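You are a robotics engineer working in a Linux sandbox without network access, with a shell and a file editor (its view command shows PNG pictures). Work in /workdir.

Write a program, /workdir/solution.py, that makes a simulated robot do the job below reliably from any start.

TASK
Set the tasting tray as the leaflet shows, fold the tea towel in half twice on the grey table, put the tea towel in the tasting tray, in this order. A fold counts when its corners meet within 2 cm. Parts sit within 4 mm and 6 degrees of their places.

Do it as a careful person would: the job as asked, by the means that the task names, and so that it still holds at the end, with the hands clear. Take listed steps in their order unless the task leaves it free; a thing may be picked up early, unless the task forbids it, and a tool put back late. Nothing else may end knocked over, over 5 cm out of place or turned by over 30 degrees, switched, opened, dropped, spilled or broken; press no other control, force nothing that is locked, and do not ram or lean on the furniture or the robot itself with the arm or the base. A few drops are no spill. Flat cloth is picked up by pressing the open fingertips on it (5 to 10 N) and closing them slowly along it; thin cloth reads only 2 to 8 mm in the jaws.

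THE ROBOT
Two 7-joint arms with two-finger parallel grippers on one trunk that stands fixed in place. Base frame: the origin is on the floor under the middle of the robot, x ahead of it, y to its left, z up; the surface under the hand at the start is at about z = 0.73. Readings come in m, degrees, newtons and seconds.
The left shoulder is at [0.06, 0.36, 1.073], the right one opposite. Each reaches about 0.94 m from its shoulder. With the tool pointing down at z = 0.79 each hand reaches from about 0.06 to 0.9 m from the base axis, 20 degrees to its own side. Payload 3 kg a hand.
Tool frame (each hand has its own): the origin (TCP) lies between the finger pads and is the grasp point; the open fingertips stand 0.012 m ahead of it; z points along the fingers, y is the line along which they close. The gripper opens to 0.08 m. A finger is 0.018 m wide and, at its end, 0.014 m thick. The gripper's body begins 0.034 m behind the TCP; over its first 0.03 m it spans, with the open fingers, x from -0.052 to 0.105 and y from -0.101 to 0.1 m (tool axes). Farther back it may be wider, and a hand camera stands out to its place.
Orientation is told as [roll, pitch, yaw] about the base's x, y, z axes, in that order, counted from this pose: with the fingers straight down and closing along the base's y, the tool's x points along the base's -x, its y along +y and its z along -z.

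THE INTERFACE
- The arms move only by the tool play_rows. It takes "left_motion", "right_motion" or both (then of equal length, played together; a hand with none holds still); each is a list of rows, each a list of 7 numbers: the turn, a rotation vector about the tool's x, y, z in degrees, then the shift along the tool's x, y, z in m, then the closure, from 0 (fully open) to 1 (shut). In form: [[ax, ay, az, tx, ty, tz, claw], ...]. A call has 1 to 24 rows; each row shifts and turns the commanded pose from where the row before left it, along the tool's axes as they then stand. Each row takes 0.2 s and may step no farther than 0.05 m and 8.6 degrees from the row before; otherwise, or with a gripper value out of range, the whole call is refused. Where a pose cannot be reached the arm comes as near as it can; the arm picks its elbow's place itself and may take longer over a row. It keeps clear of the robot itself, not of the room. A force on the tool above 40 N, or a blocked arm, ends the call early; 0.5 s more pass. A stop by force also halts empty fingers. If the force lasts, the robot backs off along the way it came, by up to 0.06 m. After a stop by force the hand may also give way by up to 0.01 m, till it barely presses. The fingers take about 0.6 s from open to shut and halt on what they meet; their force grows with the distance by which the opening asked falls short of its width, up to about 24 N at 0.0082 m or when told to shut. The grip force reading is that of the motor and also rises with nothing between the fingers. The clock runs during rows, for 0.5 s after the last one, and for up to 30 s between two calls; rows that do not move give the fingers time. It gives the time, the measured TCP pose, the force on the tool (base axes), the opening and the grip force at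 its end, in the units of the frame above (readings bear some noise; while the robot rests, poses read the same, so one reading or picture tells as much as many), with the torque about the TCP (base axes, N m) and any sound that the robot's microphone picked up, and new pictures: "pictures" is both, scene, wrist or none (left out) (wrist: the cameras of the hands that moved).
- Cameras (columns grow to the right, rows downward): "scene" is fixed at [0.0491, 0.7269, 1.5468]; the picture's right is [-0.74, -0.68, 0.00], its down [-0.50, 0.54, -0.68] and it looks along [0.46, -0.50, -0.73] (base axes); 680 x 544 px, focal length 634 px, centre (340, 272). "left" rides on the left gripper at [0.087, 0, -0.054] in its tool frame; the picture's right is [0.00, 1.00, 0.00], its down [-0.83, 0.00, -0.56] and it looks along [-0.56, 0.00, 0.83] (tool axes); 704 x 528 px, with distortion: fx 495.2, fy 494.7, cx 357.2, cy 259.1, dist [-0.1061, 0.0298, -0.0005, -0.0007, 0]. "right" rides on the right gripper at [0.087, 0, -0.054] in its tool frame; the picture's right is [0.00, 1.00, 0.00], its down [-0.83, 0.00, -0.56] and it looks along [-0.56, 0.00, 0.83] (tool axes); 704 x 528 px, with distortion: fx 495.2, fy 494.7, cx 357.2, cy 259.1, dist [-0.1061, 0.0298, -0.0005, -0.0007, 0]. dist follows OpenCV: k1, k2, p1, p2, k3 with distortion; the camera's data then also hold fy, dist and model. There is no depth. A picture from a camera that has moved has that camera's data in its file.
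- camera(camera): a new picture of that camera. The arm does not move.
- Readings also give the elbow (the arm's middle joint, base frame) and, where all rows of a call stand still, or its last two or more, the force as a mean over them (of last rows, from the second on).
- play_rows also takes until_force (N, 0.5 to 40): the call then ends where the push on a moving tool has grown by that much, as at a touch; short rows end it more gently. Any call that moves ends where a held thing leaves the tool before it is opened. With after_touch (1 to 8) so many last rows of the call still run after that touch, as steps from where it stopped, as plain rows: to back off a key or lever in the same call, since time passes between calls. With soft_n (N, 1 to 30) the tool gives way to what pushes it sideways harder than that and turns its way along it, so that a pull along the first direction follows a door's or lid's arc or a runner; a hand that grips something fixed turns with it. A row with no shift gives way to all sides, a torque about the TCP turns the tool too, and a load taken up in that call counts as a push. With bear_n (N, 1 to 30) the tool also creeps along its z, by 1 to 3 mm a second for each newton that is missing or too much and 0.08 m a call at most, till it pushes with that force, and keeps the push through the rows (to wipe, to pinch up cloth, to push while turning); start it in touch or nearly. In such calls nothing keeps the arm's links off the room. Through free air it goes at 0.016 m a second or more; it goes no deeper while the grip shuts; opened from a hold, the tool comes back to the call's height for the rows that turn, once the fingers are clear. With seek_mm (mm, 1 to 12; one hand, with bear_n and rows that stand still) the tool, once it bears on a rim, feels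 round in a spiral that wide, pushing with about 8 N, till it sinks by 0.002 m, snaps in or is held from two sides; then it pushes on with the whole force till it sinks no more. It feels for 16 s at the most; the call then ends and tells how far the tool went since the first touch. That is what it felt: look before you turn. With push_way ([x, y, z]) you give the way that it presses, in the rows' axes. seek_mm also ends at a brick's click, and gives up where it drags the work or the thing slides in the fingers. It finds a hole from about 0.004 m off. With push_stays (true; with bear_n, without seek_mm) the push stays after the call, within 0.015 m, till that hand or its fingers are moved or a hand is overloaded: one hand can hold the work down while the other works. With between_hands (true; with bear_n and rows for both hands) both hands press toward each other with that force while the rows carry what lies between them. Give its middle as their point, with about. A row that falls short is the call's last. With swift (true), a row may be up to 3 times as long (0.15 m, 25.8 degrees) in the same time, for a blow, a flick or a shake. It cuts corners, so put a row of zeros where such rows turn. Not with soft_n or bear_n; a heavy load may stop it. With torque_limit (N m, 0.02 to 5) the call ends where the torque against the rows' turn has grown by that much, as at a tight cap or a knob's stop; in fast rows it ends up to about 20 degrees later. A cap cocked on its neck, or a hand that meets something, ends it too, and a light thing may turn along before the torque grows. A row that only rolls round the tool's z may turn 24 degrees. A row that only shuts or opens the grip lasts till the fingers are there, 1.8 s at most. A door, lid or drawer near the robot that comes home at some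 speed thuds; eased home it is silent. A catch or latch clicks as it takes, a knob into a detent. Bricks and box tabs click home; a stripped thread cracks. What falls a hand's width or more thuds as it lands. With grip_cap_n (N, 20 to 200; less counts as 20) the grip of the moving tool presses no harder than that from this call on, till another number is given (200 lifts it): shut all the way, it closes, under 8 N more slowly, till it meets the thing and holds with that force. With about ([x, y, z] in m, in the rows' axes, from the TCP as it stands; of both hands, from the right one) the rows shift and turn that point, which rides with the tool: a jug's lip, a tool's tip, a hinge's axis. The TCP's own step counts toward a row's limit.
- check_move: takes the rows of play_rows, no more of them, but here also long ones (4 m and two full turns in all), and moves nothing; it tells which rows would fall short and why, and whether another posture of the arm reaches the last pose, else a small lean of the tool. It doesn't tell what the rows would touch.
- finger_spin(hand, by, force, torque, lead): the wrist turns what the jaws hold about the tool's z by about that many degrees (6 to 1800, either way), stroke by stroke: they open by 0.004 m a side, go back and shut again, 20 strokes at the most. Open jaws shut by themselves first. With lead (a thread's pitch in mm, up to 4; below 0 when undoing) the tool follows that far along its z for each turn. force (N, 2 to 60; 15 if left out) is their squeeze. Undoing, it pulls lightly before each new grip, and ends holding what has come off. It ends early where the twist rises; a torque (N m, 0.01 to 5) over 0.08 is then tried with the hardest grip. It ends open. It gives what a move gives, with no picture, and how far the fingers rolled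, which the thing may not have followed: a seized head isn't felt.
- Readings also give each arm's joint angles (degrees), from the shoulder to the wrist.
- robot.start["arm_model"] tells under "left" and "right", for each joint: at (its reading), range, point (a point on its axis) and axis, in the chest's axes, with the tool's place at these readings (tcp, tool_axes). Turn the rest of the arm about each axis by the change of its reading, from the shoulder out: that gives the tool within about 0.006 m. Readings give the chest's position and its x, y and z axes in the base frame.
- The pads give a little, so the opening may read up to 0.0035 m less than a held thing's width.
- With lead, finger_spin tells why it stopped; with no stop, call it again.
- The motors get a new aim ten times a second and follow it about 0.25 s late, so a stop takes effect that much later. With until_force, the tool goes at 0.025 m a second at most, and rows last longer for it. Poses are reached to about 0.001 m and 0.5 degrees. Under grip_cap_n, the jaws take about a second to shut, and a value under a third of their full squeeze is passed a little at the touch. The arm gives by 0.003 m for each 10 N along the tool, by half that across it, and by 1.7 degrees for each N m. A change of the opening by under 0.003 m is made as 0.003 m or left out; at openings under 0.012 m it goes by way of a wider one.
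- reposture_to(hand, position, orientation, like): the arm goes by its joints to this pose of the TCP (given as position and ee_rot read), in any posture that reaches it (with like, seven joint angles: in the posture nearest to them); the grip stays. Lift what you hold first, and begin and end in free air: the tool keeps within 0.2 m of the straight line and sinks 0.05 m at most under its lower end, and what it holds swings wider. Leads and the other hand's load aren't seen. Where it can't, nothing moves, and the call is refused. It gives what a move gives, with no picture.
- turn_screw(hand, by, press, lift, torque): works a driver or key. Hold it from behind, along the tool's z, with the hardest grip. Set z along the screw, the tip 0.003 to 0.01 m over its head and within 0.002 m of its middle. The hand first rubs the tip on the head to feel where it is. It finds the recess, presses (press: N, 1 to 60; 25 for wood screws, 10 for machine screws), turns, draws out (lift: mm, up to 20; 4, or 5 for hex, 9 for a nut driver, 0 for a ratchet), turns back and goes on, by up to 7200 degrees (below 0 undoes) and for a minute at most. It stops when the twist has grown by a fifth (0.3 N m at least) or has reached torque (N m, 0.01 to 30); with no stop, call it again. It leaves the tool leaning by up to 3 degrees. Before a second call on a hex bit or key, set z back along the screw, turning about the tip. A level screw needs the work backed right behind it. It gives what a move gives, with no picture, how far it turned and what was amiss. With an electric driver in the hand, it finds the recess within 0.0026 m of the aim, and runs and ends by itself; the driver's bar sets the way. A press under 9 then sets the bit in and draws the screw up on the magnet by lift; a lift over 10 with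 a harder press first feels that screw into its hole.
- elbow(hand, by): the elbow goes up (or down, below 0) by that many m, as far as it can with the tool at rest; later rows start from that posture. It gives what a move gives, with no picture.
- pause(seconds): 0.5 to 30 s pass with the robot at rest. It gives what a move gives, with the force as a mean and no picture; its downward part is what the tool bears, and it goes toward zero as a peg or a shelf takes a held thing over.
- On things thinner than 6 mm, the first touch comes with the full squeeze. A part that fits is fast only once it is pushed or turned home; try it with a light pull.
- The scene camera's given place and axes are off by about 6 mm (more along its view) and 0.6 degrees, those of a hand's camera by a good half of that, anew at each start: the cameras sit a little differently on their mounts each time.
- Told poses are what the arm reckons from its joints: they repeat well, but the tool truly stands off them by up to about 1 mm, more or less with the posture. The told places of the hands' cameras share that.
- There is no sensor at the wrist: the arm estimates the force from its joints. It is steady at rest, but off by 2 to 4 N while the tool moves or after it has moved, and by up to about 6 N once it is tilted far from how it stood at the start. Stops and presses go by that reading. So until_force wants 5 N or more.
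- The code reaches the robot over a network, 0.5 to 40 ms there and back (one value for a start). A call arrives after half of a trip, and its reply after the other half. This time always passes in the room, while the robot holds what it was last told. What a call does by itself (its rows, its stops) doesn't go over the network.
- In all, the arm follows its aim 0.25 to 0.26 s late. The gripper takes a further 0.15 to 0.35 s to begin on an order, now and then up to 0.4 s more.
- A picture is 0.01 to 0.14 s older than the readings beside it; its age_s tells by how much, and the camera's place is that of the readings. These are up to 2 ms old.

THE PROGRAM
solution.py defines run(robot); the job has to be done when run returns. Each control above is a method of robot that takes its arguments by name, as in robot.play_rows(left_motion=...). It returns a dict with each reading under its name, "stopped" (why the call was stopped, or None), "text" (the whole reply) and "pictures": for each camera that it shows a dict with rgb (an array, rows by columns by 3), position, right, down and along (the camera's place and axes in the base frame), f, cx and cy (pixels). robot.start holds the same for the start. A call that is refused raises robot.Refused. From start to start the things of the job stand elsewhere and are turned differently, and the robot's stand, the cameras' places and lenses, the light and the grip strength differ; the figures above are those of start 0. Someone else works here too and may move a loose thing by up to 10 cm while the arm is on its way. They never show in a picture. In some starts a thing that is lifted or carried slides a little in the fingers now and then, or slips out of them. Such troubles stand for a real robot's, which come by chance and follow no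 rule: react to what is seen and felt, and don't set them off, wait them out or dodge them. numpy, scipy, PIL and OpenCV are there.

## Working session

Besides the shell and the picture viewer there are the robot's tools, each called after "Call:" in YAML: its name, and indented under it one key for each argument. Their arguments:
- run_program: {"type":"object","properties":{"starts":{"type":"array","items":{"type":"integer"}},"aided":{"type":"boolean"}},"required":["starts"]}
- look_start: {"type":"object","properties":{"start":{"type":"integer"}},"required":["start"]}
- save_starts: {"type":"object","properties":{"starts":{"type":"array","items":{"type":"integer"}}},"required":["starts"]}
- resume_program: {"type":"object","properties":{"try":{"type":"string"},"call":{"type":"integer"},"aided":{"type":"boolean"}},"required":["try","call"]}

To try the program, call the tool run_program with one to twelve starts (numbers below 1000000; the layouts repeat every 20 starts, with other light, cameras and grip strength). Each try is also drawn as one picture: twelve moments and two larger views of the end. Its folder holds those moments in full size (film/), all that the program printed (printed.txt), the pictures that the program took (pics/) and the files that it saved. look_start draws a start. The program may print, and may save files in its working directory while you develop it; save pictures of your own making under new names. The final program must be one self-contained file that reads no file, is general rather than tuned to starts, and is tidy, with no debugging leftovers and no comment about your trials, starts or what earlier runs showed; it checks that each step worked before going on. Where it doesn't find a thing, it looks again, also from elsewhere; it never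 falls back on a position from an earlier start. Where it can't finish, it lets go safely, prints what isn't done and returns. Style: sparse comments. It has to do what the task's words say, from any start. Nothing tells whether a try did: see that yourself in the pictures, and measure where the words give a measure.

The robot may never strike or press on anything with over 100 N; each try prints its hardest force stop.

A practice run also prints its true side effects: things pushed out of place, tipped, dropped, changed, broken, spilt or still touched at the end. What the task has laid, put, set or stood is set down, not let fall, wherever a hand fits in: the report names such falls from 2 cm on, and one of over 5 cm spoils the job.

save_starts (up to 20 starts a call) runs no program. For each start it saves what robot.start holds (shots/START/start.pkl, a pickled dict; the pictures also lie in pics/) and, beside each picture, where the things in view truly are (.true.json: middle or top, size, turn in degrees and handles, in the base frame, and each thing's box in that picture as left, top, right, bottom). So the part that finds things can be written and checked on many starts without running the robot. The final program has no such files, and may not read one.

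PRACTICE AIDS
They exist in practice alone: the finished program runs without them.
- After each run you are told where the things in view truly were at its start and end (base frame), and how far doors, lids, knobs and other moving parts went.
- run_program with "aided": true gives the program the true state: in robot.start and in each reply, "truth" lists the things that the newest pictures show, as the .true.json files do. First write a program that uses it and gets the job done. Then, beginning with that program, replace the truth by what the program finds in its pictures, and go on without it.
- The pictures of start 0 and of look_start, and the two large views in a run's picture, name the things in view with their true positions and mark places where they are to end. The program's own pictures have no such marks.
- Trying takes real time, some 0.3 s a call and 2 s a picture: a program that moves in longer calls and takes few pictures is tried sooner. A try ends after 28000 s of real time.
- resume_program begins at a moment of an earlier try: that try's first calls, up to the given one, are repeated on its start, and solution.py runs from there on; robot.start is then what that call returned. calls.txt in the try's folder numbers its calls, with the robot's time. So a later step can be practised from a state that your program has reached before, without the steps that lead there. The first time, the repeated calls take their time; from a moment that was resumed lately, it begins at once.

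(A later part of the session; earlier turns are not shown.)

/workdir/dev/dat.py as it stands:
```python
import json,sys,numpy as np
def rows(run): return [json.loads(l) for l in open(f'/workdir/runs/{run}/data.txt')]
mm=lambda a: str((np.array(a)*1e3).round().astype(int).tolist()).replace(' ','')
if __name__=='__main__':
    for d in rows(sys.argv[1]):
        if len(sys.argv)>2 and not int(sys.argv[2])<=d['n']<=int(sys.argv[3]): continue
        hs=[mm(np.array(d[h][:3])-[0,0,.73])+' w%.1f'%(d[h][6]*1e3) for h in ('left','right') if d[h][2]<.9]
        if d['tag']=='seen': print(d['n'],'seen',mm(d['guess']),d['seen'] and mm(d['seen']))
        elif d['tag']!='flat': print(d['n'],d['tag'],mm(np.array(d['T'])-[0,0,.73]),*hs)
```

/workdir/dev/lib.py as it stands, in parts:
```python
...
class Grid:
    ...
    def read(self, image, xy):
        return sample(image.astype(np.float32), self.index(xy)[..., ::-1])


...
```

```bash
cd /workdir; cat > dev/curl.py <<'E'
import json,sys,glob,numpy as np
for r in sys.argv[1:]:
  for d in sorted(glob.glob(f'/workdir/runs/{r}_start*')):
    try: rows=[json.loads(l) for l in open(d+'/data.txt')]
    except Exception: continue
    for i,x in enumerate(rows):
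        if x['tag']=='held' and i and rows[i-1]['tag']=='look' and rows[i-1].get('folds')==0:
            T=np.array(rows[i-1]['T']); m=T.mean(0)
            o=sorted(range(4),key=lambda k:-np.arctan2(*(T[k]-m)[1::-1]))
            j=max([k for k in range(i) if rows[k]['tag']=='edge'] or [0])
            nx=next((rows[k] for k in range(j,i) if rows[k]['tag']=='look'),None)
            print(d.split('/')[-1],'NL FL FR NR idx',o,'z',[int(round((T[k,2]-.73)*1e3)) for k in o],'after spread',[int(round((nx['T'][k][2]-.73)*1e3)) for k in o], 'before', [int(round((rows[j-1]['T'][k][2]-.73)*1e3)) for k in o])
E
python3 dev/curl.py 101 125 138; ./lg 138 "LOOK|TROUBLE|GAVE|edge|tip" | cut -c1-170 | head -120
```

```text
101_start1 NL FL FR NR idx [3, 2, 1, 0] z [1, 1, 1, 1] after spread [1, 3, 1, 1] before [18, 29, 1, 2]
101_start10 NL FL FR NR idx [3, 2, 1, 0] z [1, 1, 1, 11] after spread [1, 1, 1, 10] before [5, 10, 1, 11]
125_start14 NL FL FR NR idx [0, 1, 2, 3] z [6, 9, 1, 7] after spread [6, 9, 19, 7] before [24, 11, 23, 1]
125_start16 NL FL FR NR idx [2, 3, 0, 1] z [8, 15, 1, 1] after spread [7, 6, 1, 1] before [2, 25, 10, 1]
125_start17 NL FL FR NR idx [1, 0, 3, 2] z [1, 1, 3, 1] after spread [1, 25, 3, 1] before [4, -4, 6, 1]
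125_start3 NL FL FR NR idx [0, 1, 2, 3] z [1, 2, 1, 1] after spread [1, 2, 2, 1] before [3, 5, 2, 3]
125_start5 NL FL FR NR idx [2, 3, 0, 1] z [8, 1, 1, 1] after spread [19, 1, 1, 1] before [13, 1, 1, 6]
138_start21 NL FL FR NR idx [3, 2, 1, 0] z [1, 11, 1, 4] after spread [1, 17, 1, 4] before [1, 27, 1, 1]
138_start22 NL FL FR NR idx [2, 3, 0, 1] z [20, 1, 15, 2] after spread [20, 1, 23, 2] before [12, 1, 5, 1]
138_start36 NL FL FR NR idx [3, 2, 1, 0] z [1, 1, 1, 1] after spread [1, 1, 1, 1] before [1, 1, 1, 8]
== runs/138_start21
 225 #196 LOOK 0 0.0326 [255 120 297  53] [280 292] rag 37 T[[410,96,4],[502,36,1],[659,137,2],[636,188,1]] S252/252
 261 #214   tip left [606 -44] 72 -44
 295 #230   tip right [470 -88] 93 24
 336 #248 LOOK 0 0.0758 [303 214 237 534] [430 428] rag 52 T[[367,-189,1],[536,-32,1],[368,334,16],[586,174,2]] S523/523
 336 #248    edge [ 359 -187] [585 173] 0.54 -0.05 0.85
 336 #248    edge [534 -31] [366 338] 0.46 0.77 2.76
 336 #248    edge [585 173] [ 359 -187] 0.14 0.91 0.85
 368 #265   tip left [488 -35] 39 -51
 401 #281   tip right [486 -74] 93 24
 442 #300 LOOK 0 0.0623 [ 20 513  39 524] [507 531] rag 156 T[[327,-183,14],[531,-7,1],[394,341,2],[537,172,2]] S528/528
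 442 #300    edge [529  -7] [396 337] 0.41 0.06 3.72
 442 #300    edge [536 171] [ 325 -186] 0.33 0.87 1.36
 475 #317   tip left [520 -74] 84 -44
 508 #333   tip right [409 -53] 60 79
 550 #351 LOOK 0 0.0727 [260 234 253 517] [419 444] rag 63 T[[355,-201,1],[544,-56,1],[352,292,27],[570,176,1]] S494/493
 550 #351    edge [ 348 -194] [569 174] 0.59 -0.52 0.63
 550 #351    edge [542 -55] [354 318] 0.57 0.95 1.35
 550 #351    edge [569 174] [ 348 -194] -0.18 0.95 0.63
 599 #381 LOOK 0 0.1238 [269 429 291 444] [521 516] rag 10 T[[342,-175,4],[635,-172,1],[637,240,17],[361,270,1]] S520/520
 619 #392 TROUBLE the right hand did not arrive (None)
 635 #400 LOOK 0 0.1278 [294 443 292 439] [526 533] rag 6 T[[342,-175,4],[635,-171,1],[636,264,11],[345,268,1]] S528/528
 679 #423 LOOK 1 0.0653 [147 446 147 447] [467 474] rag 6 T[[377,-112,6],[375,-108,1],[374,335,1],[377,334,3]] S447/447
 696 #433 LOOK 1 0.0646 [148 440 146 442] [463 467] rag 8 T[[376,13,6],[375,17,1],[373,448,-14],[376,458,-2]] S445/445
 717 #447 LOOK 2 0.0333 [155 222 148 221] [270 266] rag 7 T[[377,12,4],[374,17,1],[374,20,18],[378,14,6]] S17/9
 742 #458 LOOK 2 0.0337 [225 155 223 147] [267 273] rag 5 T[[460,-104,4],[465,-102,1],[469,-103,18],[463,-105,6]] S17/9
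 772 #473 LOOK 2 0.0299 [235 157 214  91] [267 240] rag 27 T[[480,-337,12],[486,-335,9],[478,-352,20],[475,-354,9]] S22/22
0
== runs/138_start22
 223 #183 LOOK 0 0.0242 [275  90 245  62] [244 295] rag 53 T[[471,181,2],[557,123,1],[762,204,1],[654,121,36]] S292/292
 260 #201   tip left [557 -39] 72 -85
 300 #223   tip left [621 -63] 93 -45
 346 #247   tip left [577 -37] 138 -56
 380 #263   tip right [654 -67] 57 93
 422 #282 LOOK 0 0.0629 [216 401  60 476] [508 394] rag 39 T[[437,-181,18],[549,5,1],[402,336,13],[542,179,1]] S518/518
 422 #282    edge [547   6] [390 336] 0.06 -0.35 3.87
 458 #299   tip left [594 -57] 96 -70
 492 #315   tip right [ 535 -109] 63 30
 530 #333 LOOK 0 0.0764 [264 190 274 494] [391 424] rag 60 T[[361,-162,5],[595,-20,1],[418,278,12],[620,162,1]] S444/444
 530 #333    edge [593 -19] [399 320] 0.3 0.93 2.55
 530 #333    edge [619 162] [ 368 -173] 0.48 0.87 1.38
 580 #364 LOOK 0 0.1204 [287 437 262 446] [533 506] rag 31 T[[665,-171,23],[421,-174,2],[402,268,20],[684,257,1]] S512/512
 605 #377 LOOK 0 0.1258 [288 445 280 441] [534 518] rag 20 T[[666,-179,12],[394,-170,1],[403,269,20],[684,256,1]] S520/519
 628 #390 LOOK 0 0.1282 [289 443 292 441] [535 524] rag 9 T[[660,-183,15],[380,-168,2],[402,270,20],[685,253,1]] S521/521
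 652 #403 LOOK 0 0.1291 [292 446 294 445] [536 530] rag 11 T[[661,-186,15],[380,-173,2],[405,268,20],[691,252,1]] S527/527
 691 #426 LOOK 1 0.0657 [146 448 147 450] [472 473] rag 7 T[[422,-113,1],[428,-109,5],[432,333,20],[423,331,4]] S447/446
 707 #436 LOOK 1 0.0653 [145 445 147 452] [474 469] rag 6 T[[421,11,1],[427,15,5],[431,458,20],[422,457,1]] S448/447
 729 #450 LOOK 2 0.0332 [151 221 148 219] [265 266] rag 4 T[[420,10,1],[427,12,3],[437,14,5],[423,19,19]] S20/17
 762 #462 LOOK 2 0.0339 [224 154 227 147] [271 272] rag 7 T[[517,-102,1],[520,-107,3],[519,-113,4],[524,-106,13]] S14/11
 793 #477 LOOK 2 0.0321 [219 154 189 159] [263 250] rag 16 T[[536,-327,7],[538,-334,11],[537,-346,12],[544,-345,13]] S21/20
0
== runs/138_start26
 224 #187 LOOK 0 0.0247 [101 243  52 292] [299 254] rag 57 T[[513,77,3],[615,87,1],[696,261,1],[690,109,23]] S260/260
 258 #205   tip left [655 -46] 93 -84
 295 #221   tip right [ 607 -102] 78 11
 338 #239 LOOK 0 0.0733 [241 218 299 534] [438 423] rag 46 T[[439,-182,15],[669,-29,1],[431,305,9],[616,180,4]] S487/487
 338 #239    edge [665 -29] [437 323] 0.59 0.97 1.19
 338 #239    edge [614 179] [ 435 -185] 0.46 -0.26 1.92
 388 #270 LOOK 0 0.1126 [240 409 287 440] [509 488] rag 25 T[[446,-153,14],[730,-154,1],[696,277,1],[485,287,1]] S504/504
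 416 #283 LOOK 0 0.1165 [262 432 291 438] [520 511] rag 25 T[[445,-152,14],[730,-154,1],[704,281,7],[465,287,1]] S514/514
 436 #294 TROUBLE the right hand did not arrive (None)
 451 #303 LOOK 0 0.1168 [269 439 289 436] [519 518] rag 27 T[[446,-152,14],[731,-150,1],[699,286,1],[465,287,1]] S512/512
 471 #314 TROUBLE the right hand did not arrive (None)
 485 #323 LOOK 0 0.1178 [272 440 288 438] [521 519] rag 27 T[[446,-152,14],[731,-149,1],[695,286,2],[460,287,1]] S513/513
 512 #336 LOOK 0 0.1181 [270 440 290 438] [522 519] rag 27 T[[446,-152,14],[731,-149,1],[694,287,1],[458,288,1]] S515/515
 537 #349 LOOK 0 0.1179 [269 440 289 436] [521 517] rag 26 T[[446,-153,14],[732,-146,1],[685,289,1],[450,288,1]] S518/518
 537 #349    edge [ 729 -146] [711 287] 0.49 0.95 0.51
 537 #349    edge [711 287] [ 729 -146] 0.49 0.97 0.51
 592 #379 LOOK 0 0.1165 [245 441 285 441] [524 504] rag 11 T[[451,-157,14],[735,-162,1],[685,268,9],[473,286,1]] S519/519
 620 #392 LOOK 0 0.1187 [259 446 287 440] [527 513] rag 15 T[[451,-156,14],[735,-161,1],[698,276,1],[467,285,1]] S520/520
 640 #403 TROUBLE the right hand did not arrive (None)
 655 #412 LOOK 0 0.1192 [266 446 287 438] [527 515] rag 17 T[[451,-156,14],[735,-161,1],[702,274,1],[469,285,1]] S519/519
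 683 #425 LOOK 0 0.1188 [268 444 286 438] [524 517] rag 18 T[[451,-155,14],[736,-160,1],[706,274,1],[472,285,1]] S517/517
0
== runs/138_start29
 217 #188 LOOK 0 0.0261 [114 272  46 262] [279 274] rag 28 T[[349,224,1],[447,190,1],[590,345,1],[565,367,1]] S270/270
 252 #206   tip left [453   3] 84 -85
 282 #221   tip right [482 -58] 93 39
 321 #238 LOOK 0 0.0496 [ 22 360 273 511] [377 503] rag 37 T[[344,-88,5],[531,96,3],[354,405,36],[431,267,21]] S494/493
 321 #238    edge [531  97] [344 425] 0.16 0.6 3.24
 321 #238    edge [429 270] [339 -88] -0.02 -0.81 4.97
 355 #256   tip left [457 -46] 45 -75
 385 #271   tip right [438 -35] 57 66
 387 #272 TROUBLE the right hand did not arrive (None)
 400 #279 LOOK 0 0.0357 [  9 480  32 500] [484 497] rag 84 T[[542,442,14],[549,190,18],[436,-34,28],[514,22,1]] S488/488
 435 #297   tip left [382  30] 48 -130
 465 #313   tip right [408  -9] 93 0
 501 #330 LOOK 0 0.0672 [254 211 218 508] [415 392] rag 40 T[[325,416,5],[533,236,12],[373,-99,1],[512,71,1]] S517/517
 501 #330    edge [533 239] [ 360 -105] 0.42 0.8 3.33
 537 #348   tip left [451 -81] 93 -72
 570 #363   tip right [420 -43] 48 70
 572 #364 TROUBLE the right hand did not arrive (None)
 584 #371 LOOK 0 0.0434 [ 36 378 207 463] [394 463] rag 32 T[[416,-45,2],[612,48,1],[525,415,21],[506,150,15]] S473/473
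 584 #371    edge [615  50] [535 427] -0.12 0.87 3.53
 619 #389   tip left [581  24] 57 0
 654 #405   tip right [398 -50] 27 39
 689 #422 LOOK 0 0.0730 [239 225 265 502] [414 425] rag 57 T[[329,-78,13],[539,77,1],[310,430,9],[519,282,14]] S508/508
 689 #422    edge [538  78] [311 438] 0.01 0.97 0.84
 722 #439   tip left [407   3] 66 -1
 735 #447 TROUBLE the towel is not in the fingers
0
== runs/138_start31
 266 #240 LOOK 0 0.0245 [290  94 257  37] [261 297] rag 53 T[[313,163,1],[407,144,1],[556,293,1],[484,207,25]] S276/276
 301 #258   tip left [534  11] 51 -84
 331 #274   tip right [434 -40] 90 23
 370 #291 LOOK 0 0.0568 [  2 511  26 497] [511 497] rag 139 T[[357,-51,1],[471,106,1],[356,458,18],[458,296,3]] S509/509
 370 #291    edge [457 294] [335 -50] -0.03 0.44 3.92
 405 #309   tip left [425 -77] 48 -76
 438 #325   tip right [420 -43] 90 31
 440 #326 TROUBLE the right hand did not arrive (None)
 453 #333 LOOK 0 0.0443 [ 82 444 106 432] [500 388] rag 90 T[[512,433,38],[512,281,2],[419,-47,6],[542,12,1]] S490/489
 453 #333    edge [540  15] [512 446] -0.01 0.17 0.85
 487 #351   tip left [301 -36] 93 -84
 524 #366   tip right [311  14] 48 82
 561 #383 LOOK 0 0.0762 [293 424  20 530] [542 424] rag 59 T[[317,-92,12],[476,78,1],[338,431,18],[540,268,4]] S523/523
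 561 #383    edge [540 267] [314 -91] 0.2 0.86 0.98
 596 #400   tip left [308  42] 72 -10
 630 #416   tip right [515 -30] 87 75
 632 #417 TROUBLE the right hand did not arrive (None)
 644 #424 LOOK 0 0.0411 [ 63 385 132 405] [433 372] rag 51 T[[516,26,1],[485,-14,21],[481,390,1],[445,148,18]] S405/404
```

```bash
cd /workdir; cat dev/top.py; python3 dev/top.py .33 .6 4 138_start21@248,300,351 138_start22@282,333 138_start26@239 138_start29@238,330,422 138_start31@291,383; ./lg 138 "LOOK|TROUBLE|GAVE|edge|tip" | cut -c1-170 | tail -32 | head -22
```

```text
import sys; sys.path.insert(0,'/workdir/dev')
from t6 import *
import json
# top.py half scale cols run@n,n : rectified hand picture at or before call n, with true corners
half,scale,cols=float(sys.argv[1]),float(sys.argv[2]),int(sys.argv[3]); out=[];names=[]
for a in sys.argv[4:]:
    run,ks=a.split('@'); S,log=load(run); D={r['n']:r for r in map(json.loads,open(f'/workdir/runs/{run}/data.txt'))}
    for k in map(int,ks.split(',')):
        T=np.array(D[k]['T']); v=S[max(c for c in S if c<=k and S[c].hand in HANDS)].view()
        cl=Cloth(v,Grid.around(T.mean(0)[:2],.42,.001),tray_of(run))
        g=Grid.around(cl.middle,half,.001/scale); rgb,ok=v.chart(g,.003); im=np.ascontiguousarray((rgb*ok[...,None]).astype(np.uint8)[...,::-1])
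        for i,p in enumerate(T):
            q=tuple(int(round(x)) for x in g.index(p[:2])[::-1]); cv2.circle(im,q,2,(0,0,255),-1); cv2.putText(im,str(i),(q[0]+4,q[1]+4+3*i),0,.4,(0,255,255))
        out.append(im); names.append(f'{run}@{k}')
mont(out,'/workdir/view/a.png',cols,1,names)
 678 #442   tip left [372 -28] 45 -78
 716 #463   tip left [402   1] 93 -66
 734 #471 TROUBLE the towel is not in the fingers
1
== runs/138_start36
 247 #224 LOOK 0 0.0287 [193 102 271 200] [211 325] rag 38 T[[523,188,18],[612,165,1],[805,265,1],[674,159,25]] S293/292
 284 #242   tip left [528  62] 90 -68
 325 #263   tip left [682 -13] 69 -54
 354 #279   tip right [588 -54] 72 16
 389 #297 LOOK 0 0.0806 [283 383  86 471] [476 430] rag 20 T[[613,-16,4],[574,-103,1],[737,261,11],[481,379,1]] S491/491
 389 #297    edge [ 573 -101] [737 263] 0.61 0.96 2.16
 389 #297    edge [737 263] [ 486 -101] 0.65 0.78 0.0
 389 #297    edge [737 263] [ 573 -101] 0.61 0.97 2.16
 413 #308 TROUBLE the towel is not in the fingers
 427 #317 LOOK 0 0.0815 [280 400  95 471] [480 447] rag 20 T[[621,-16,5],[571,-101,1],[738,264,1],[481,373,1]] S482/482
 427 #317    edge [570 -99] [735 263] 0.53 0.95 2.42
 427 #317    edge [735 263] [476 -94] 0.63 0.59 0.3
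 427 #317    edge [735 263] [570 -99] 0.57 0.96 2.42
 447 #328 TROUBLE the towel is not in the fingers
 460 #337 LOOK 0 0.0822 [280 408  88 465] [481 446] rag 25 T[[625,-14,8],[565,-105,1],[738,264,1],[480,372,1]] S485/485
 460 #337    edge [ 564 -103] [734 263] 0.5 0.93 2.3
 460 #337    edge [734 263] [473 -91] 0.63 0.49 0.46
```

View /workdir/view/a.png

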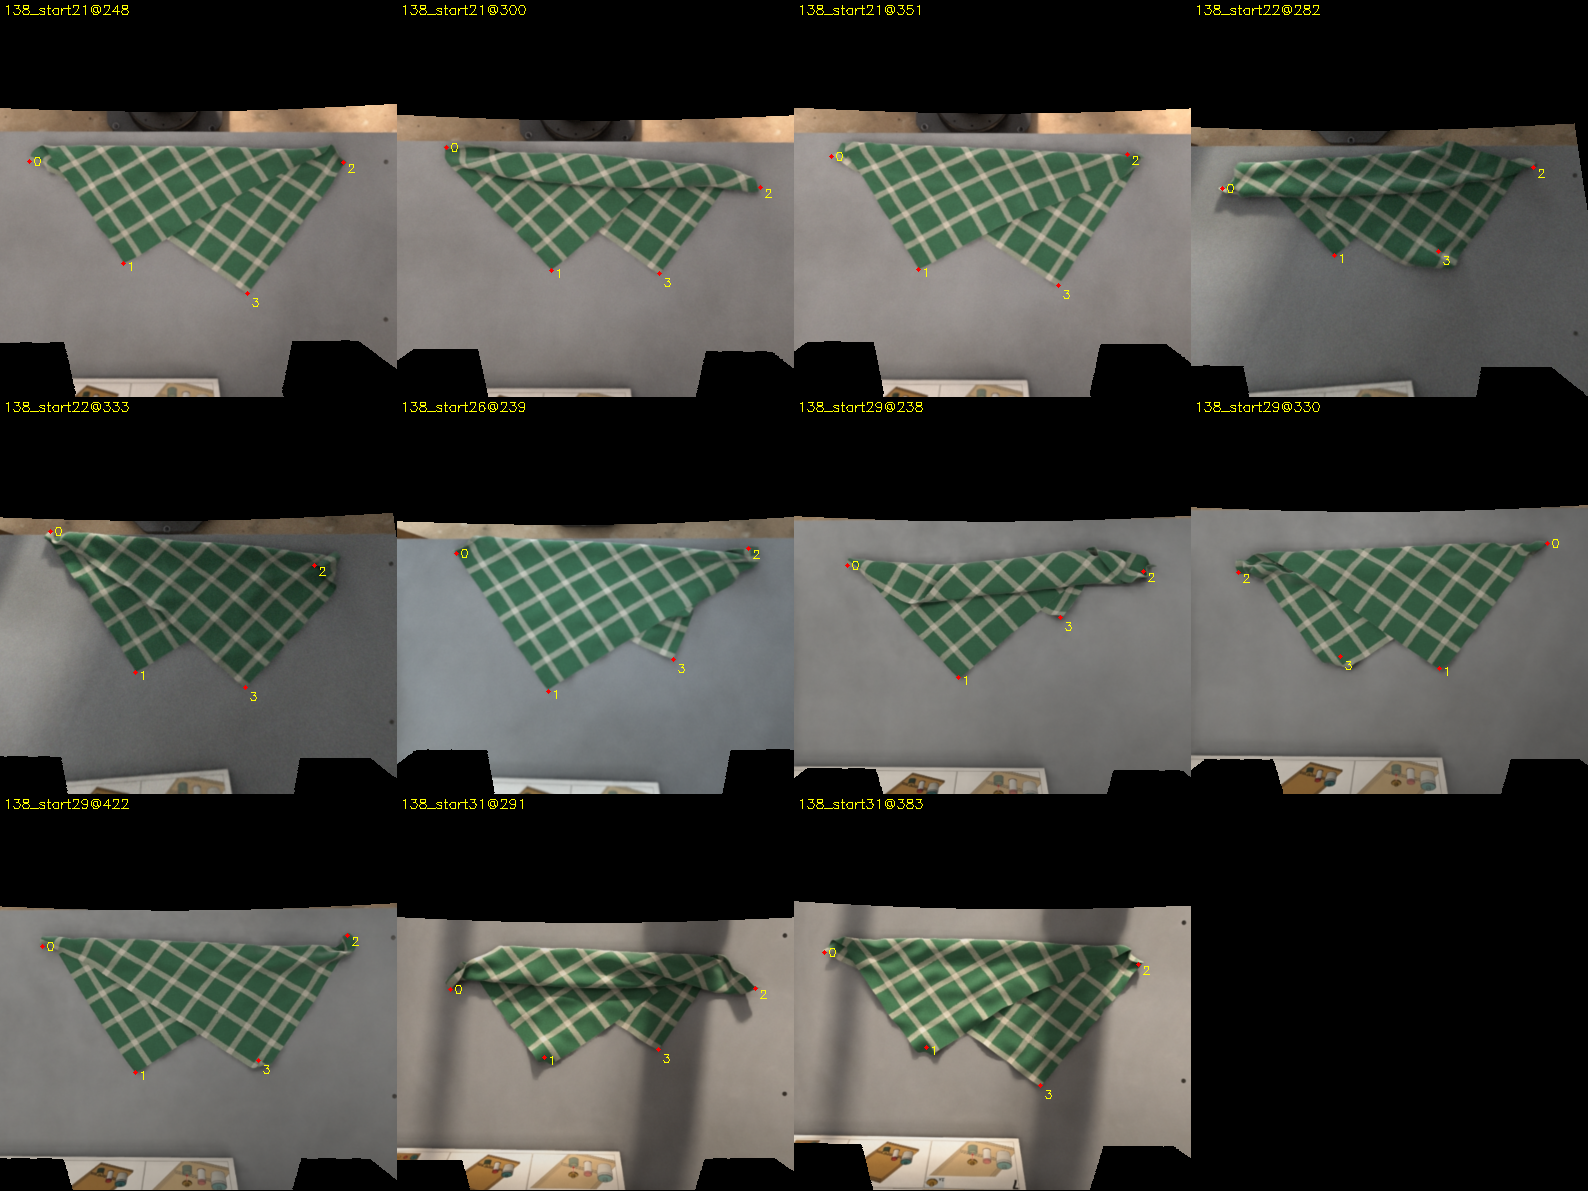

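```bash
cd /workdir; cat dev/pics.py; for s in 21 22 26 29 31 36; do python3 dev/dat.py 138_start$s | grep diagonal | sed "s/^/$s /" | cut -c1-170; grep span runs/138_start$s/log.txt | cut -c10-80 | tr '\n' ';'; echo; done
```

```text
import sys; sys.path.insert(0,'/workdir/dev')
from load import *
# pics.py scale cols run@n,n,... (scene pictures are cropped round the table)
scale,cols=float(sys.argv[1]),int(sys.argv[2]); out=[];names=[]
for a in sys.argv[3:]:
    run,ks=a.split('@'); d=f'/workdir/runs/{run}'
    fs=[f for f in sorted(os.listdir(d+'/pics'),key=lambda f:int(f.split('_')[0])) if f.endswith('.png') and not f.startswith('000')]
    ns=[int(l.split()[0][1:]) for l in open(d+'/trace.txt') if ' camera {' in l]
    F=dict(zip(ns,fs[-len(ns):]))
    for k in ks.split(','):
        f=F[int(k)]; im=cv2.imread(d+'/pics/'+f)
        if 'scene' in f: im=cv2.resize(im[60:420,100:580],(704,528),interpolation=cv2.INTER_CUBIC)
        out.append(im); names.append(f'{run}@{k}')
mont(out,'/workdir/view/a.png',cols,scale,names)
21 241 diagonal [[521,-184,336],[534,2,196],[520,331,338],[534,181,139]]
21 292 diagonal [[519,-175,337],[518,-23,347],[520,331,351],[504,178,190]]
21 344 diagonal [[519,-181,342],[525,-13,184],[519,328,337],[516,198,149]]
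 #240   span 0.411 0.514 [0.0025, 0.0027]; #291   span 0.393 0.498 [0.0027, 0.0023]; #343   span 0.406 0.51 [0.0023, 0.0029]; #365   span 0.381 0.408 [0.0038, 0.0025];
22 274 diagonal [[533,-166,354],[514,36,183],[552,336,366],[514,188,136]]
22 326 diagonal [[534,-191,349],[531,-5,157],[534,316,336],[529,168,151]]
 #273   span 0.368 0.47 [0.0026, 0.0033]; #325   span 0.423 0.508 [0.0023, 0.003]; #347   span 0.384 0.42 [0.0023, 0.0026];
26 232 diagonal [[583,-186,337],[584,1,148],[583,336,341],[551,191,184]]
 #231   span 0.412 0.515 [0.0029, 0.0025]; #253   span 0.384 0.402 [0.0027, 0.0025]; #363   span 0.405 0.419 [0.0021, 0.0027];
29 232 diagonal [[508,-89,338],[496,100,154],[507,411,336],[474,282,200]]
29 324 diagonal [[507,417,360],[536,266,174],[505,-73,335],[494,94,155]]
29 416 diagonal [[508,-100,339],[508,103,160],[506,423,348],[519,283,185]]
 #231   span 0.413 0.498 [0.0032, 0.0027]; #323   span 0.387 0.487 [0.003, 0.0029]; #415   span 0.43 0.519 [0.0027, 0.0106];
31 285 diagonal [[454,-80,338],[441,108,156],[453,389,340],[424,293,165]]
31 377 diagonal [[454,-78,343],[447,110,173],[454,422,337],[466,293,128]]
 #284   span 0.395 0.473 [0.0026, 0.0026]; #376   span 0.387 0.499 [0.0027, 0.0032];
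36 290 diagonal [[658,-41,220],[630,-124,279],[667,209,121],[647,294,361]]
 #289   span 0.391 0.423 [0.0022, 0.0031]; #351   span 0.376 0.404 [0.0022, 0.0019];
```

```bash
cd /workdir; python3 dev/pics.py .56 4 138_start21@241,292,344 138_start22@274,326 138_start26@232 138_start29@232,324,416 138_start31@285,377 138_start36@290
```

```text
(no output)
```

View /workdir/view/a.png

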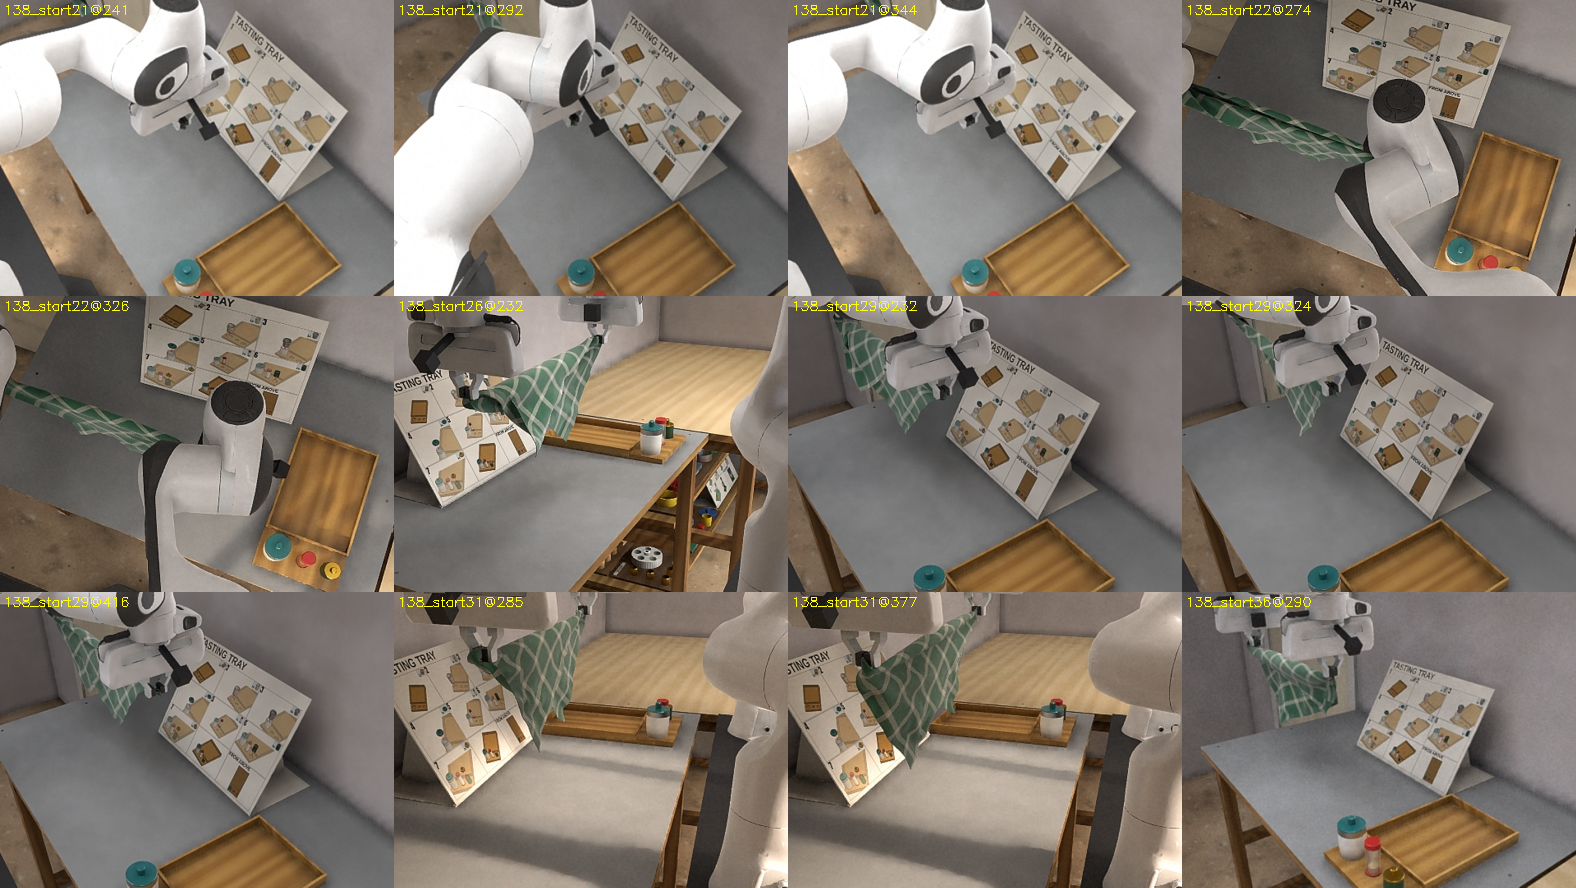

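```bash
cd /workdir; A=""; for d in runs/138_start* runs/125_start* runs/101_start* runs/112_start*; do [ -f $d/data.txt ] && n=$(head -1 $d/data.txt | python3 -c "import sys,json; d=json.loads(sys.stdin.read() or '{}'); print(d.get('n','') if d.get('n',0)>100 else '')"); [ -n "$n" ] && A="$A $(basename $d)@$n"; n=; done; echo $A; python3 dev/top.py .19 .85 5 $A
```

```text
138_start21@196 138_start22@183 138_start26@187 138_start29@188 138_start31@240 138_start36@224 125_start14@196 125_start16@203 125_start17@213 125_start3@189 125_start5@227 101_start0@185 101_start1@186 101_start10@187 101_start11@251 101_start16@200 101_start9@182
```

View /workdir/view/a.png

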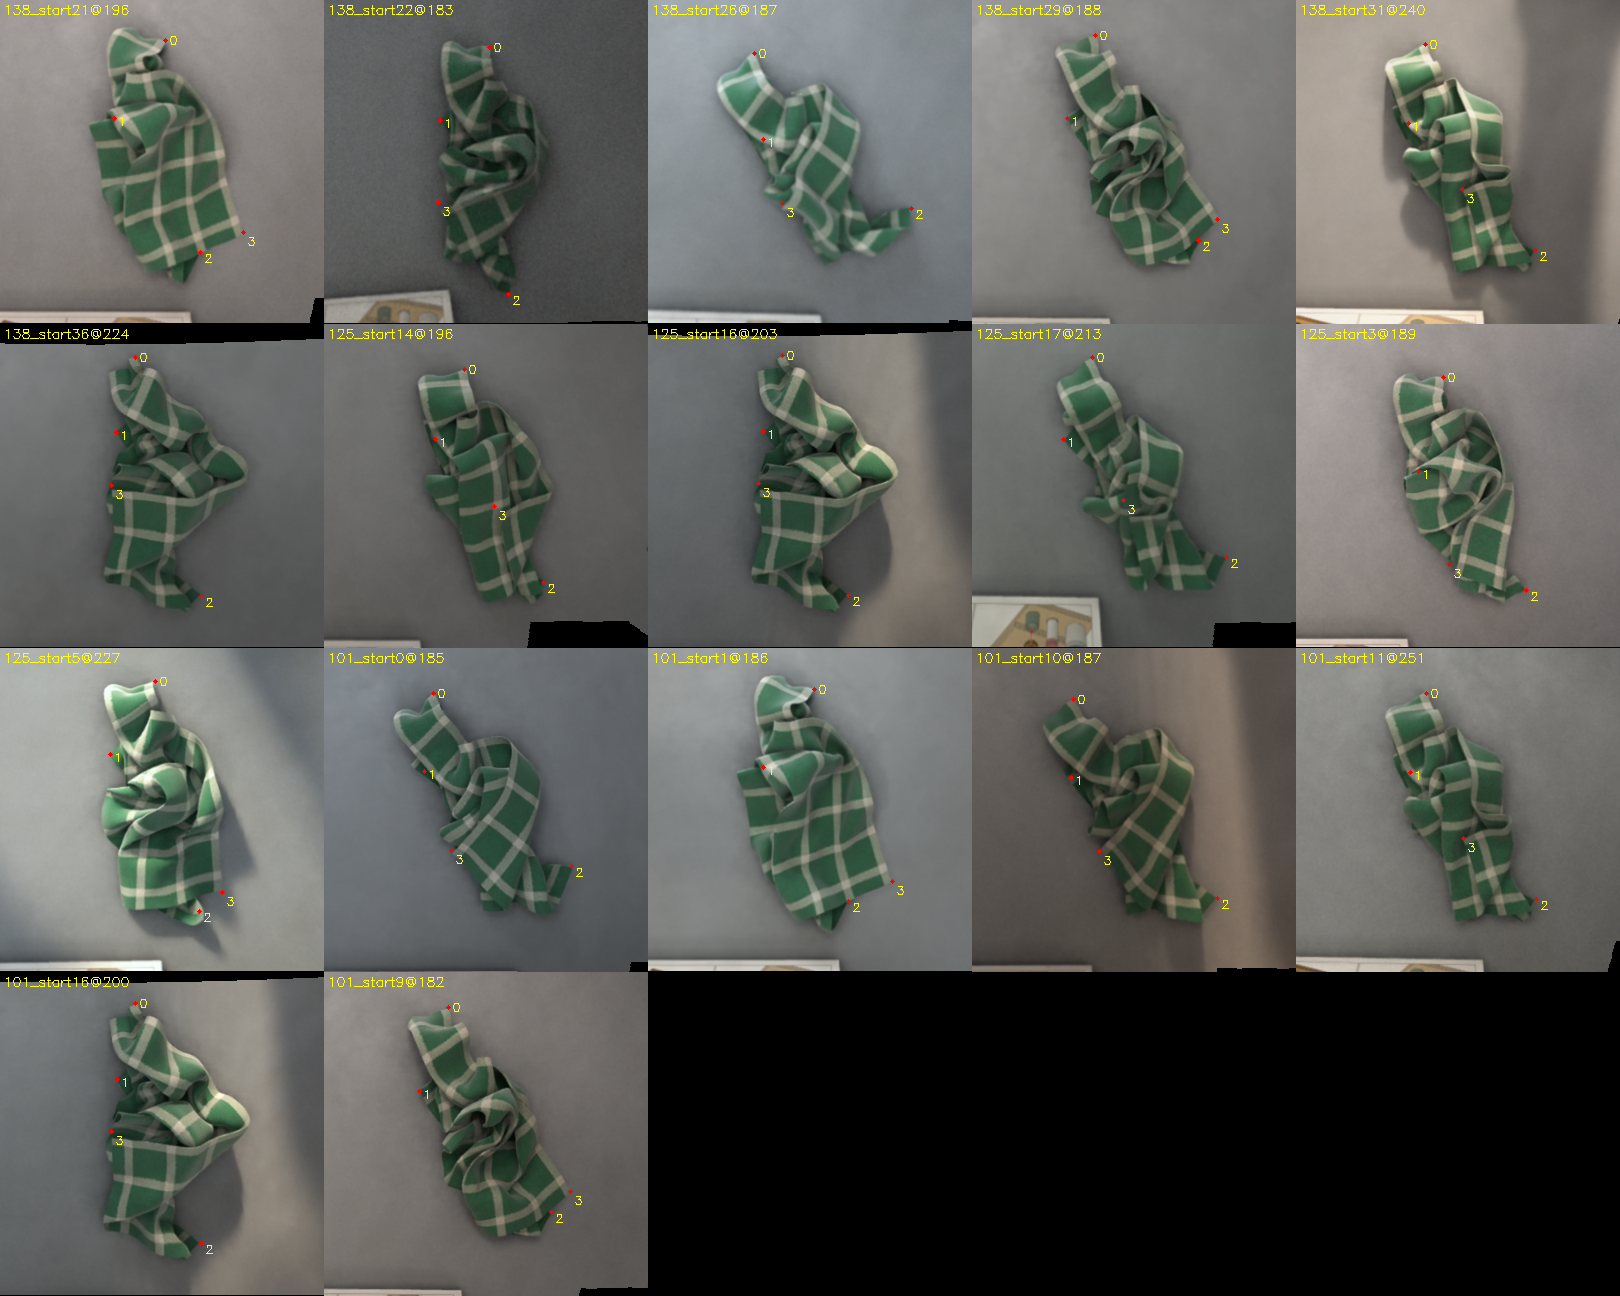

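```bash
cd /workdir; for p in 29:272 29:364 31:326 31:417 21:392 26:294 26:314 26:403; do s=${p%:*}; n=${p#*:}; echo "== $p"; grep -E "^#($((n-1))|$n) " runs/138_start$s/trace.txt | cut -c1-520; done; for p in 36:308 36:328 29:447; do s=${p%:*}; n=${p#*:}; echo "== $p";  grep -E "^#($((n-7))|$((n-6))|$((n-5))|$((n-4))|$((n-3))|$((n-2))) " runs/138_start$s/trace.txt | cut -c1-260; done
```

```text
== 29:272
#271 384.8 camera {'camera': 'scene'} 
#272 387.2 play_rows R[7 [-25.3 -20.6 284.9] c0.38] p[0.4842 0.028  1.0794] r[ 0.9 27.8 23.8] f[-1.9  2.1 -0.4] w0.0499 g0 {}  right hand out of reach, approached as far as the arm can: row 1 (row 1: the arm would meet the other arm; short by 0.021 m and 4.0 degrees)
== 29:364
#363 569.9 camera {'camera': 'scene'} 
#364 571.6 play_rows R[8 [ -5.4 -10.2 291.6] c0.38] p[0.4851 0.0287 1.0871] r[ 0.5 29.  22.3] f[-3.   2.2  0. ] w0.0499 g0 {}  right hand out of reach, approached as far as the arm can: row 1 (row 1: the arm would meet the other arm; short by 0.024 m and 5.0 degrees) stops so far: 1, the hardest at 40 N
== 31:326
#325 438.2 camera {'camera': 'scene'} 
#326 439.8 play_rows R[7 [-50.8 -42.4 278.2] c0.38] p[0.4375 0.0252 1.092 ] r[-0.2 28.8 19.8] f[-1.2  2.4 -1.7] w0.0496 g0 {}  right hand out of reach, approached as far as the arm can: row 1 (row 1: the arm would meet the other arm; short by 0.034 m and 4.0 degrees) stops so far: 2, the hardest at 40 N
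== 31:417
#416 629.9 camera {'camera': 'scene'} 
#417 631.5 play_rows R[8 [-99.3 -82.4 257.5] c0.38] p[0.4371 0.0255 1.0981] r[-0.1 29.4 19.9] f[-1.6  3.1 -0.6] w0.0500 g0 {}  right hand out of reach, approached as far as the arm can: row 1 (row 1: the arm would meet the other arm; short by 0.035 m and 7.0 degrees) stops so far: 2, the hardest at 40 N
== 21:392
#391 618.5 play_rows L[4 [  0.1  -0.  -70. ] c0.88] p[0.6168 0.2292 0.8099] r[  0.    0.1 -90. ] f[ 1.4 -0.7 -0.6] w0.0094 g0 R[4 [-11.9  -0.  -68.8] c0.88] p[0.366  0.2444 0.8074] r[-0.3  0.3 45. ] f[1.9 1.1 0.1] w0.0101 g0 {} 
#392 619.4 play_rows R[19 [ 212.6 -615.  -290. ] c0.88] p[0.3708 0.1856 0.8335] r[-0.2  0.4 40.9] f[0.5 0.6 1.1] w0.0101 g0 {}  right hand out of reach, approached as far as the arm can: row 2 (row 2: the arm would meet the other arm; short by 0.012 m and 1.0 degrees)
== 26:294
#293 435.3 play_rows L[4 [  0.1   0.  -70. ] c0.88] p[0.7221 0.2477 0.8095] r[  0.2   0.  -89.9] f[ 2.   0.8 -2.3] w0.0091 g0 R[4 [-12.    0.1 -68.7] c0.88] p[0.4718 0.2606 0.8064] r[ 0.   0.6 45.2] f[ 0.8  0.7 -0.5] w0.0104 g0 {}  stops so far: 3, the hardest at 40 N
#294 436.2 play_rows R[19 [ 315.3 -586.6 -291. ] c0.88] p[0.4677 0.2132 0.8281] r[ 0.2  0.5 42.3] f[ 0.   1.4 -0.3] w0.0104 g0 {}  right hand out of reach, approached as far as the arm can: row 2 (row 2: the arm would meet the other arm; short by 0.026 m and 2.0 degrees) stops so far: 3, the hardest at 40 N
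== 26:314
#313 469.3 play_rows L[4 [  0.2  -0.2 -70. ] c0.88] p[0.7207 0.2563 0.8089] r[  0.4  -0.2 -90.1] f[0.3 0.5 0.3] w0.0093 g0 R[4 [-12.2   0.  -68.7] c0.88] p[0.4692 0.2594 0.8063] r[-0.1  0.9 45.2] f[ 0.9 -0.1  0.2] w0.0104 g0 {}  stops so far: 3, the hardest at 40 N
#314 471.3 play_rows R[19 [ 313.3 -587.  -289.4] c0.88] p[0.4657 0.2055 0.8289] r[ 0.1  0.7 41.5] f[-0.3  0.2  0.5] w0.0104 g0 {}  right hand out of reach, approached as far as the arm can: row 2 (row 2: the arm would meet the other arm; short by 0.019 m and 1.0 degrees) stops so far: 3, the hardest at 40 N
== 26:403
#402 639.5 play_rows L[4 [ -0.2  -0.4 -70. ] c0.88] p[0.7371 0.2503 0.8084] r[  0.3  -0.2 -89.9] f[ 0.3 -0.4 -2.1] w0.0101 g0 R[4 [-12.1   0.1 -68.7] c0.88] p[0.486  0.2563 0.8071] r[-0.2  0.5 45. ] f[ 0.6 -0.4  0. ] w0.0089 g0 {}  stops so far: 3, the hardest at 40 N
#403 640.2 play_rows R[19 [ 324.9 -578.4 -289.8] c0.88] p[0.4835 0.2368 0.8155] r[ 0.   0.9 43.5] f[0.5 1.5 0.5] w0.0089 g0 {}  right hand out of reach, approached as far as the arm can: row 1 (row 1: the arm would meet the other arm; short by 0.017 m and 1.0 degrees) stops so far: 3, the hardest at 40 N
== 36:308
#301 397.1 play_rows R[2 [ 1.   1.1 35.2] c0.55] p[ 0.5527 -0.0771  0.7708] r[-0.3  0.  65.6] f[ 0.4  0.7 -1. ] w0.0360 g0 {} 
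#302 399.4 play_rows L[9 [ 0.   0.  35.6] c0.55] p[0.7068 0.2626 0.7441] r[  -0.1   -0.1 -114.2] f[1.4 0.1 0. ] w0.0357 g0 {'until_force': 8} stopped in row 9 (left hand): the force on the tool changed by as much as was asked; the commanded pose now lies on th
#303 401.8 play_rows R[10 [ 0.   0.2 36.7] c0.55] p[ 0.5535 -0.0779  0.7446] r[-0.2  0.  65.5] f[-0.9 -0.3  0.4] w0.0360 g0 {'until_force': 8} stopped in row 9 (right hand): the force on the tool changed by as much as was asked; the commanded pose now lies on 
#304 402.5 play_rows L[1 [0.  0.  2.5] c0.55] p[0.7069 0.2627 0.7439] r[   0.     0.  -114.2] f[-0.5  0.1  3.5] w0.0357 g0 R[1 [0.  0.  2.5] c0.55] p[ 0.5536 -0.0777  0.7442] r[-0.1 -0.1 65.6] f[-1.4 -1.1  4.9] w0.0360 g0 {} 
#305 404.0 play_rows L[1 [0. 0. 0.] c0.78] p[0.7073 0.2625 0.7439] r[   0.1    0.  -114.2] f[ 0.3 -0.2  2.8] w0.0174 g1 R[1 [0. 0. 0.] c0.78] p[ 0.5525 -0.0769  0.7442] r[-0.4 -0.1 65.8] f[-1.   0.6  4.4] w0.0180 g1 {} 
#306 409.6 play_rows L[1 [0. 0. 0.] c1.00] p[0.7073 0.2626 0.7439] r[   0.2    0.  -114.1] f[ 0.6 -0.4  2.9] w0.0025 g34 R[1 [0. 0. 0.] c1.00] p[ 0.5525 -0.0768  0.7441] r[-0.1 -0.3 65.4] f[-0.9 -0.1  4.3] w0.0000 g0 {} 
== 36:328
#321 435.6 play_rows R[2 [ 0.2  0.5 35.9] c0.55] p[ 0.5502 -0.0755  0.7692] r[-0.2 -0.3 65.7] f[-0.2  0.4 -0.2] w0.0357 g0 {} 
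#322 438.0 play_rows L[10 [-0.1 -0.1 36.4] c0.55] p[0.704  0.2626 0.7443] r[   0.     0.1 -114.5] f[1.  0.  1.7] w0.0357 g0 {'until_force': 8} stopped in row 9 (left hand): the force on the tool changed by as much as was asked; the commanded pose now lies on t
#323 440.1 play_rows R[9 [ 0.2  0.1 35. ] c0.55] p[ 0.5506 -0.0753  0.7446] r[-0.1 -0.3 65.7] f[0.3 0.4 1.1] w0.0357 g0 {'until_force': 8} stopped in row 8 (right hand): the force on the tool changed by as much as was asked; the commanded pose now lies on the 
#324 440.9 play_rows L[1 [-0.  -0.   2.5] c0.55] p[0.7041 0.2625 0.7441] r[   0.1    0.1 -114.5] f[-0.1 -0.2  4.8] w0.0357 g0 R[1 [0.  0.  2.5] c0.55] p[ 0.5507 -0.0753  0.7442] r[ 0.  -0.3 65.7] f[-0.5 -0.4  5.1] w0.0357 g0 {} 
#325 443.1 play_rows L[1 [0. 0. 0.] c0.78] p[0.7046 0.2627 0.744 ] r[  -0.1    0.2 -114.5] f[-0.1  0.   5.9] w0.0158 g0 R[1 [0. 0. 0.] c0.78] p[ 0.5505 -0.0754  0.7442] r[ 0.  -0.5 65.8] f[0.6 0.2 3.6] w0.0180 g0 {} 
#326 444.2 play_rows L[1 [0. 0. 0.] c1.00] p[0.7043 0.2628 0.7441] r[   0.     0.2 -114.6] f[ 1.6 -0.4  4.7] w0.0022 g40 R[1 [0. 0. 0.] c1.00] p[ 0.5507 -0.0747  0.744 ] r[ 0.  -0.6 65.9] f[-1.6  0.1  6.1] w0.0000 g30 {} 
== 29:447
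#440 724.6 play_rows L[9 [   7.8 -173.9  358.2] c0.38] p[0.4202 0.0155 0.817 ] r[-0.4  0.4 -1.3] f[0.  1.3 1. ] w0.0499 g0 {}  stops so far: 2, the hardest at 40 N
#441 725.7 play_rows L[2 [-1.5  1.9 37. ] c0.38] p[0.4212 0.0169 0.7798] r[ 0.   0.1 -1.3] f[ 0.5  1.  -0.2] w0.0499 g0 {}  stops so far: 2, the hardest at 40 N
#442 728.4 play_rows L[12 [-0.1  0.  45.8] c0.38] p[0.4223 0.0169 0.746 ] r[ 0.1  0.1 -1.3] f[-0.3  2.   1.5] w0.0499 g0 {'until_force': 8} stopped in row 11 (left hand): the force on the tool changed by as much as was asked; the commanded pose now lies on the
#443 729.1 play_rows L[1 [-0.  -0.   2.5] c0.38] p[0.4222 0.0165 0.7455] r[ 0.2  0.  -1.2] f[1.  3.1 6.4] w0.0503 g1 {}  stops so far: 2, the hardest at 40 N
#444 730.5 play_rows L[1 [0. 0. 0.] c0.78] p[0.422  0.0171 0.7456] r[ 0.2 -0.2 -1.6] f[0.4 3.5 6.4] w0.0159 g1 {}  stops so far: 2, the hardest at 40 N
#445 731.8 play_rows L[1 [0. 0. 0.] c1.00] p[0.4221 0.0168 0.7456] r[ 0.3 -0.2 -1.4] f[0.1 2.8 7.1] w0.0000 g20 {}  stops so far: 2, the hardest at 40 N
```

```bash
cd /workdir; python3 dev/top.py .27 .72 4 138_start26@270,283,349,379,425 138_start21@381,400 138_start22@364,377,403 138_start36@337,368; grep -E "pulled|press" runs/138_start26/log.txt | tail -16 | cut -c6-200;  grep LOOK runs/138_start36/log.txt | cut -c6-200
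```

```text
 465 #310    press [(15.1, 5), (16.1, 5)]
 468 #312   pulled {0: array([-14.,   0.]), 1: array([20., -0.])} [array([-8.1,  1.2, 11.4]), array([12.3,  0.3, 13.1])]
 501 #330    press [(14.8, 5), (15.9, 6)]
 504 #332   pulled {0: array([-12.,   0.]), 1: array([19., -0.])} [array([-11.8,  -0.6,  14.7]), array([ 9.9, -0.2, 12.2])]
 527 #343    press [(14.7, 6), (16.0, 5)]
 529 #345   pulled {0: array([-11.,   0.]), 1: array([21., -0.])} [array([-7. ,  1.2, 11.3]), array([10. , -0.6, 14.2])]
 552 #356    press [(14.7, 3), (14.1, 5)]
 581 #373    press [(16.6, 4), (14.2, 4)]
 606 #386    press [(14.6, 5), (15.9, 6)]
 611 #388   pulled {0: array([-10.,   0.]), 1: array([47., -2.])} [array([-8.1, -1.8, 11.6]), array([10.1, -0.9, 15.8])]
 634 #399    press [(14.5, 6), (16.1, 6)]
 638 #401   pulled {0: array([-4.,  0.]), 1: array([40., -1.])} [array([-7.4, -0.3, 13.5]), array([ 7. , -1. , 14.3])]
 671 #419    press [(15.0, 5), (15.9, 6)]
 674 #421   pulled {0: array([-2.,  0.]), 1: array([35., -2.])} [array([-9.8,  2.5, 14.7]), array([ 4.4, -1. , 13.4])]
 698 #432    press [(14.7, 6), (15.9, 6)]
 701 #434   pulled {0: array([-6.,  0.]), 1: array([29., -1.])} [array([-8. ,  0.9, 11.4]), array([ 7.9, -1.4, 13.6])]
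 247 #224 LOOK 0 area 0.0287 True [193. 102. 271. 200.] [211. 325.] rag 38 T[[523,188,18],[612,165,1],[805,265,1],[674,159,25]] o0.22 S293/292
 389 #297 LOOK 0 area 0.0806 True [283. 383.  86. 471.] [476. 430.] rag 20 T[[613,-16,4],[574,-103,1],[737,261,11],[481,379,1]] o0.62 S491/491
 427 #317 LOOK 0 area 0.0815 True [280. 400.  95. 471.] [480. 447.] rag 20 T[[621,-16,5],[571,-101,1],[738,264,1],[481,373,1]] o0.63 S482/482
 460 #337 LOOK 0 area 0.0822 True [280. 408.  88. 465.] [481. 446.] rag 25 T[[625,-14,8],[565,-105,1],[738,264,1],[480,372,1]] o0.63 S485/485
 511 #367 LOOK 0 area 0.1281 True [290. 435. 284. 441.] [525. 522.] rag 6 T[[503,-142,1],[786,-130,1],[779,305,1],[489,301,1]] o0.99 S525/525
 533 #380 LOOK 0 area 0.1285 True [291. 435. 292. 442.] [526. 527.] rag 5 T[[495,-142,1],[786,-133,1],[779,305,1],[489,301,1]] o0.99 S530/530
 557 #393 LOOK 0 area 0.1301 True [290. 448. 290. 440.] [531. 529.] rag 4 T[[495,-142,1],[785,-141,1],[782,306,1],[492,302,1]] o0.99 S532/532
 599 #416 LOOK 1 area 0.0658 True [147. 448. 147. 444.] [471. 467.] rag 4 T[[533,-61,3],[529,-62,1],[524,384,1],[530,383,3]] o0.50 S446/446
 615 #426 LOOK 1 area 0.0654 True [148. 446. 146. 443.] [471. 465.] rag 6 T[[531,64,3],[528,62,1],[522,508,-6],[528,509,1]] o0.51 S447/447
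 636 #440 LOOK 2 area 0.0334 True [153. 222. 147. 226.] [270. 269.] rag 6 T[[530,63,3],[527,62,1],[528,59,10],[531,61,7]] o0.26 S10/4
 664 #451 LOOK 2 area 0.0341 True [228. 155. 226. 149.] [269. 277.] rag 5 T[[622,-53,3],[621,-51,1],[619,-51,10],[620,-54,7]] o0.26 S9/4
 697 #466 LOOK 2 area 0.0309 True [214. 156. 203. 151.] [265. 252.] rag 19 T[[638,-288,9],[632,-279,9],[637,-289,14],[639,-290,12]] o0.23 S13/13Traceback (most recent call last):
  File "/workdir/dev/top.py", line 9, in <module>
    T=np.array(D[k]['T']); v=S[max(c for c in S if c<=k and S[c].hand in HANDS)].view()
               ~^^^
KeyError: 368
```

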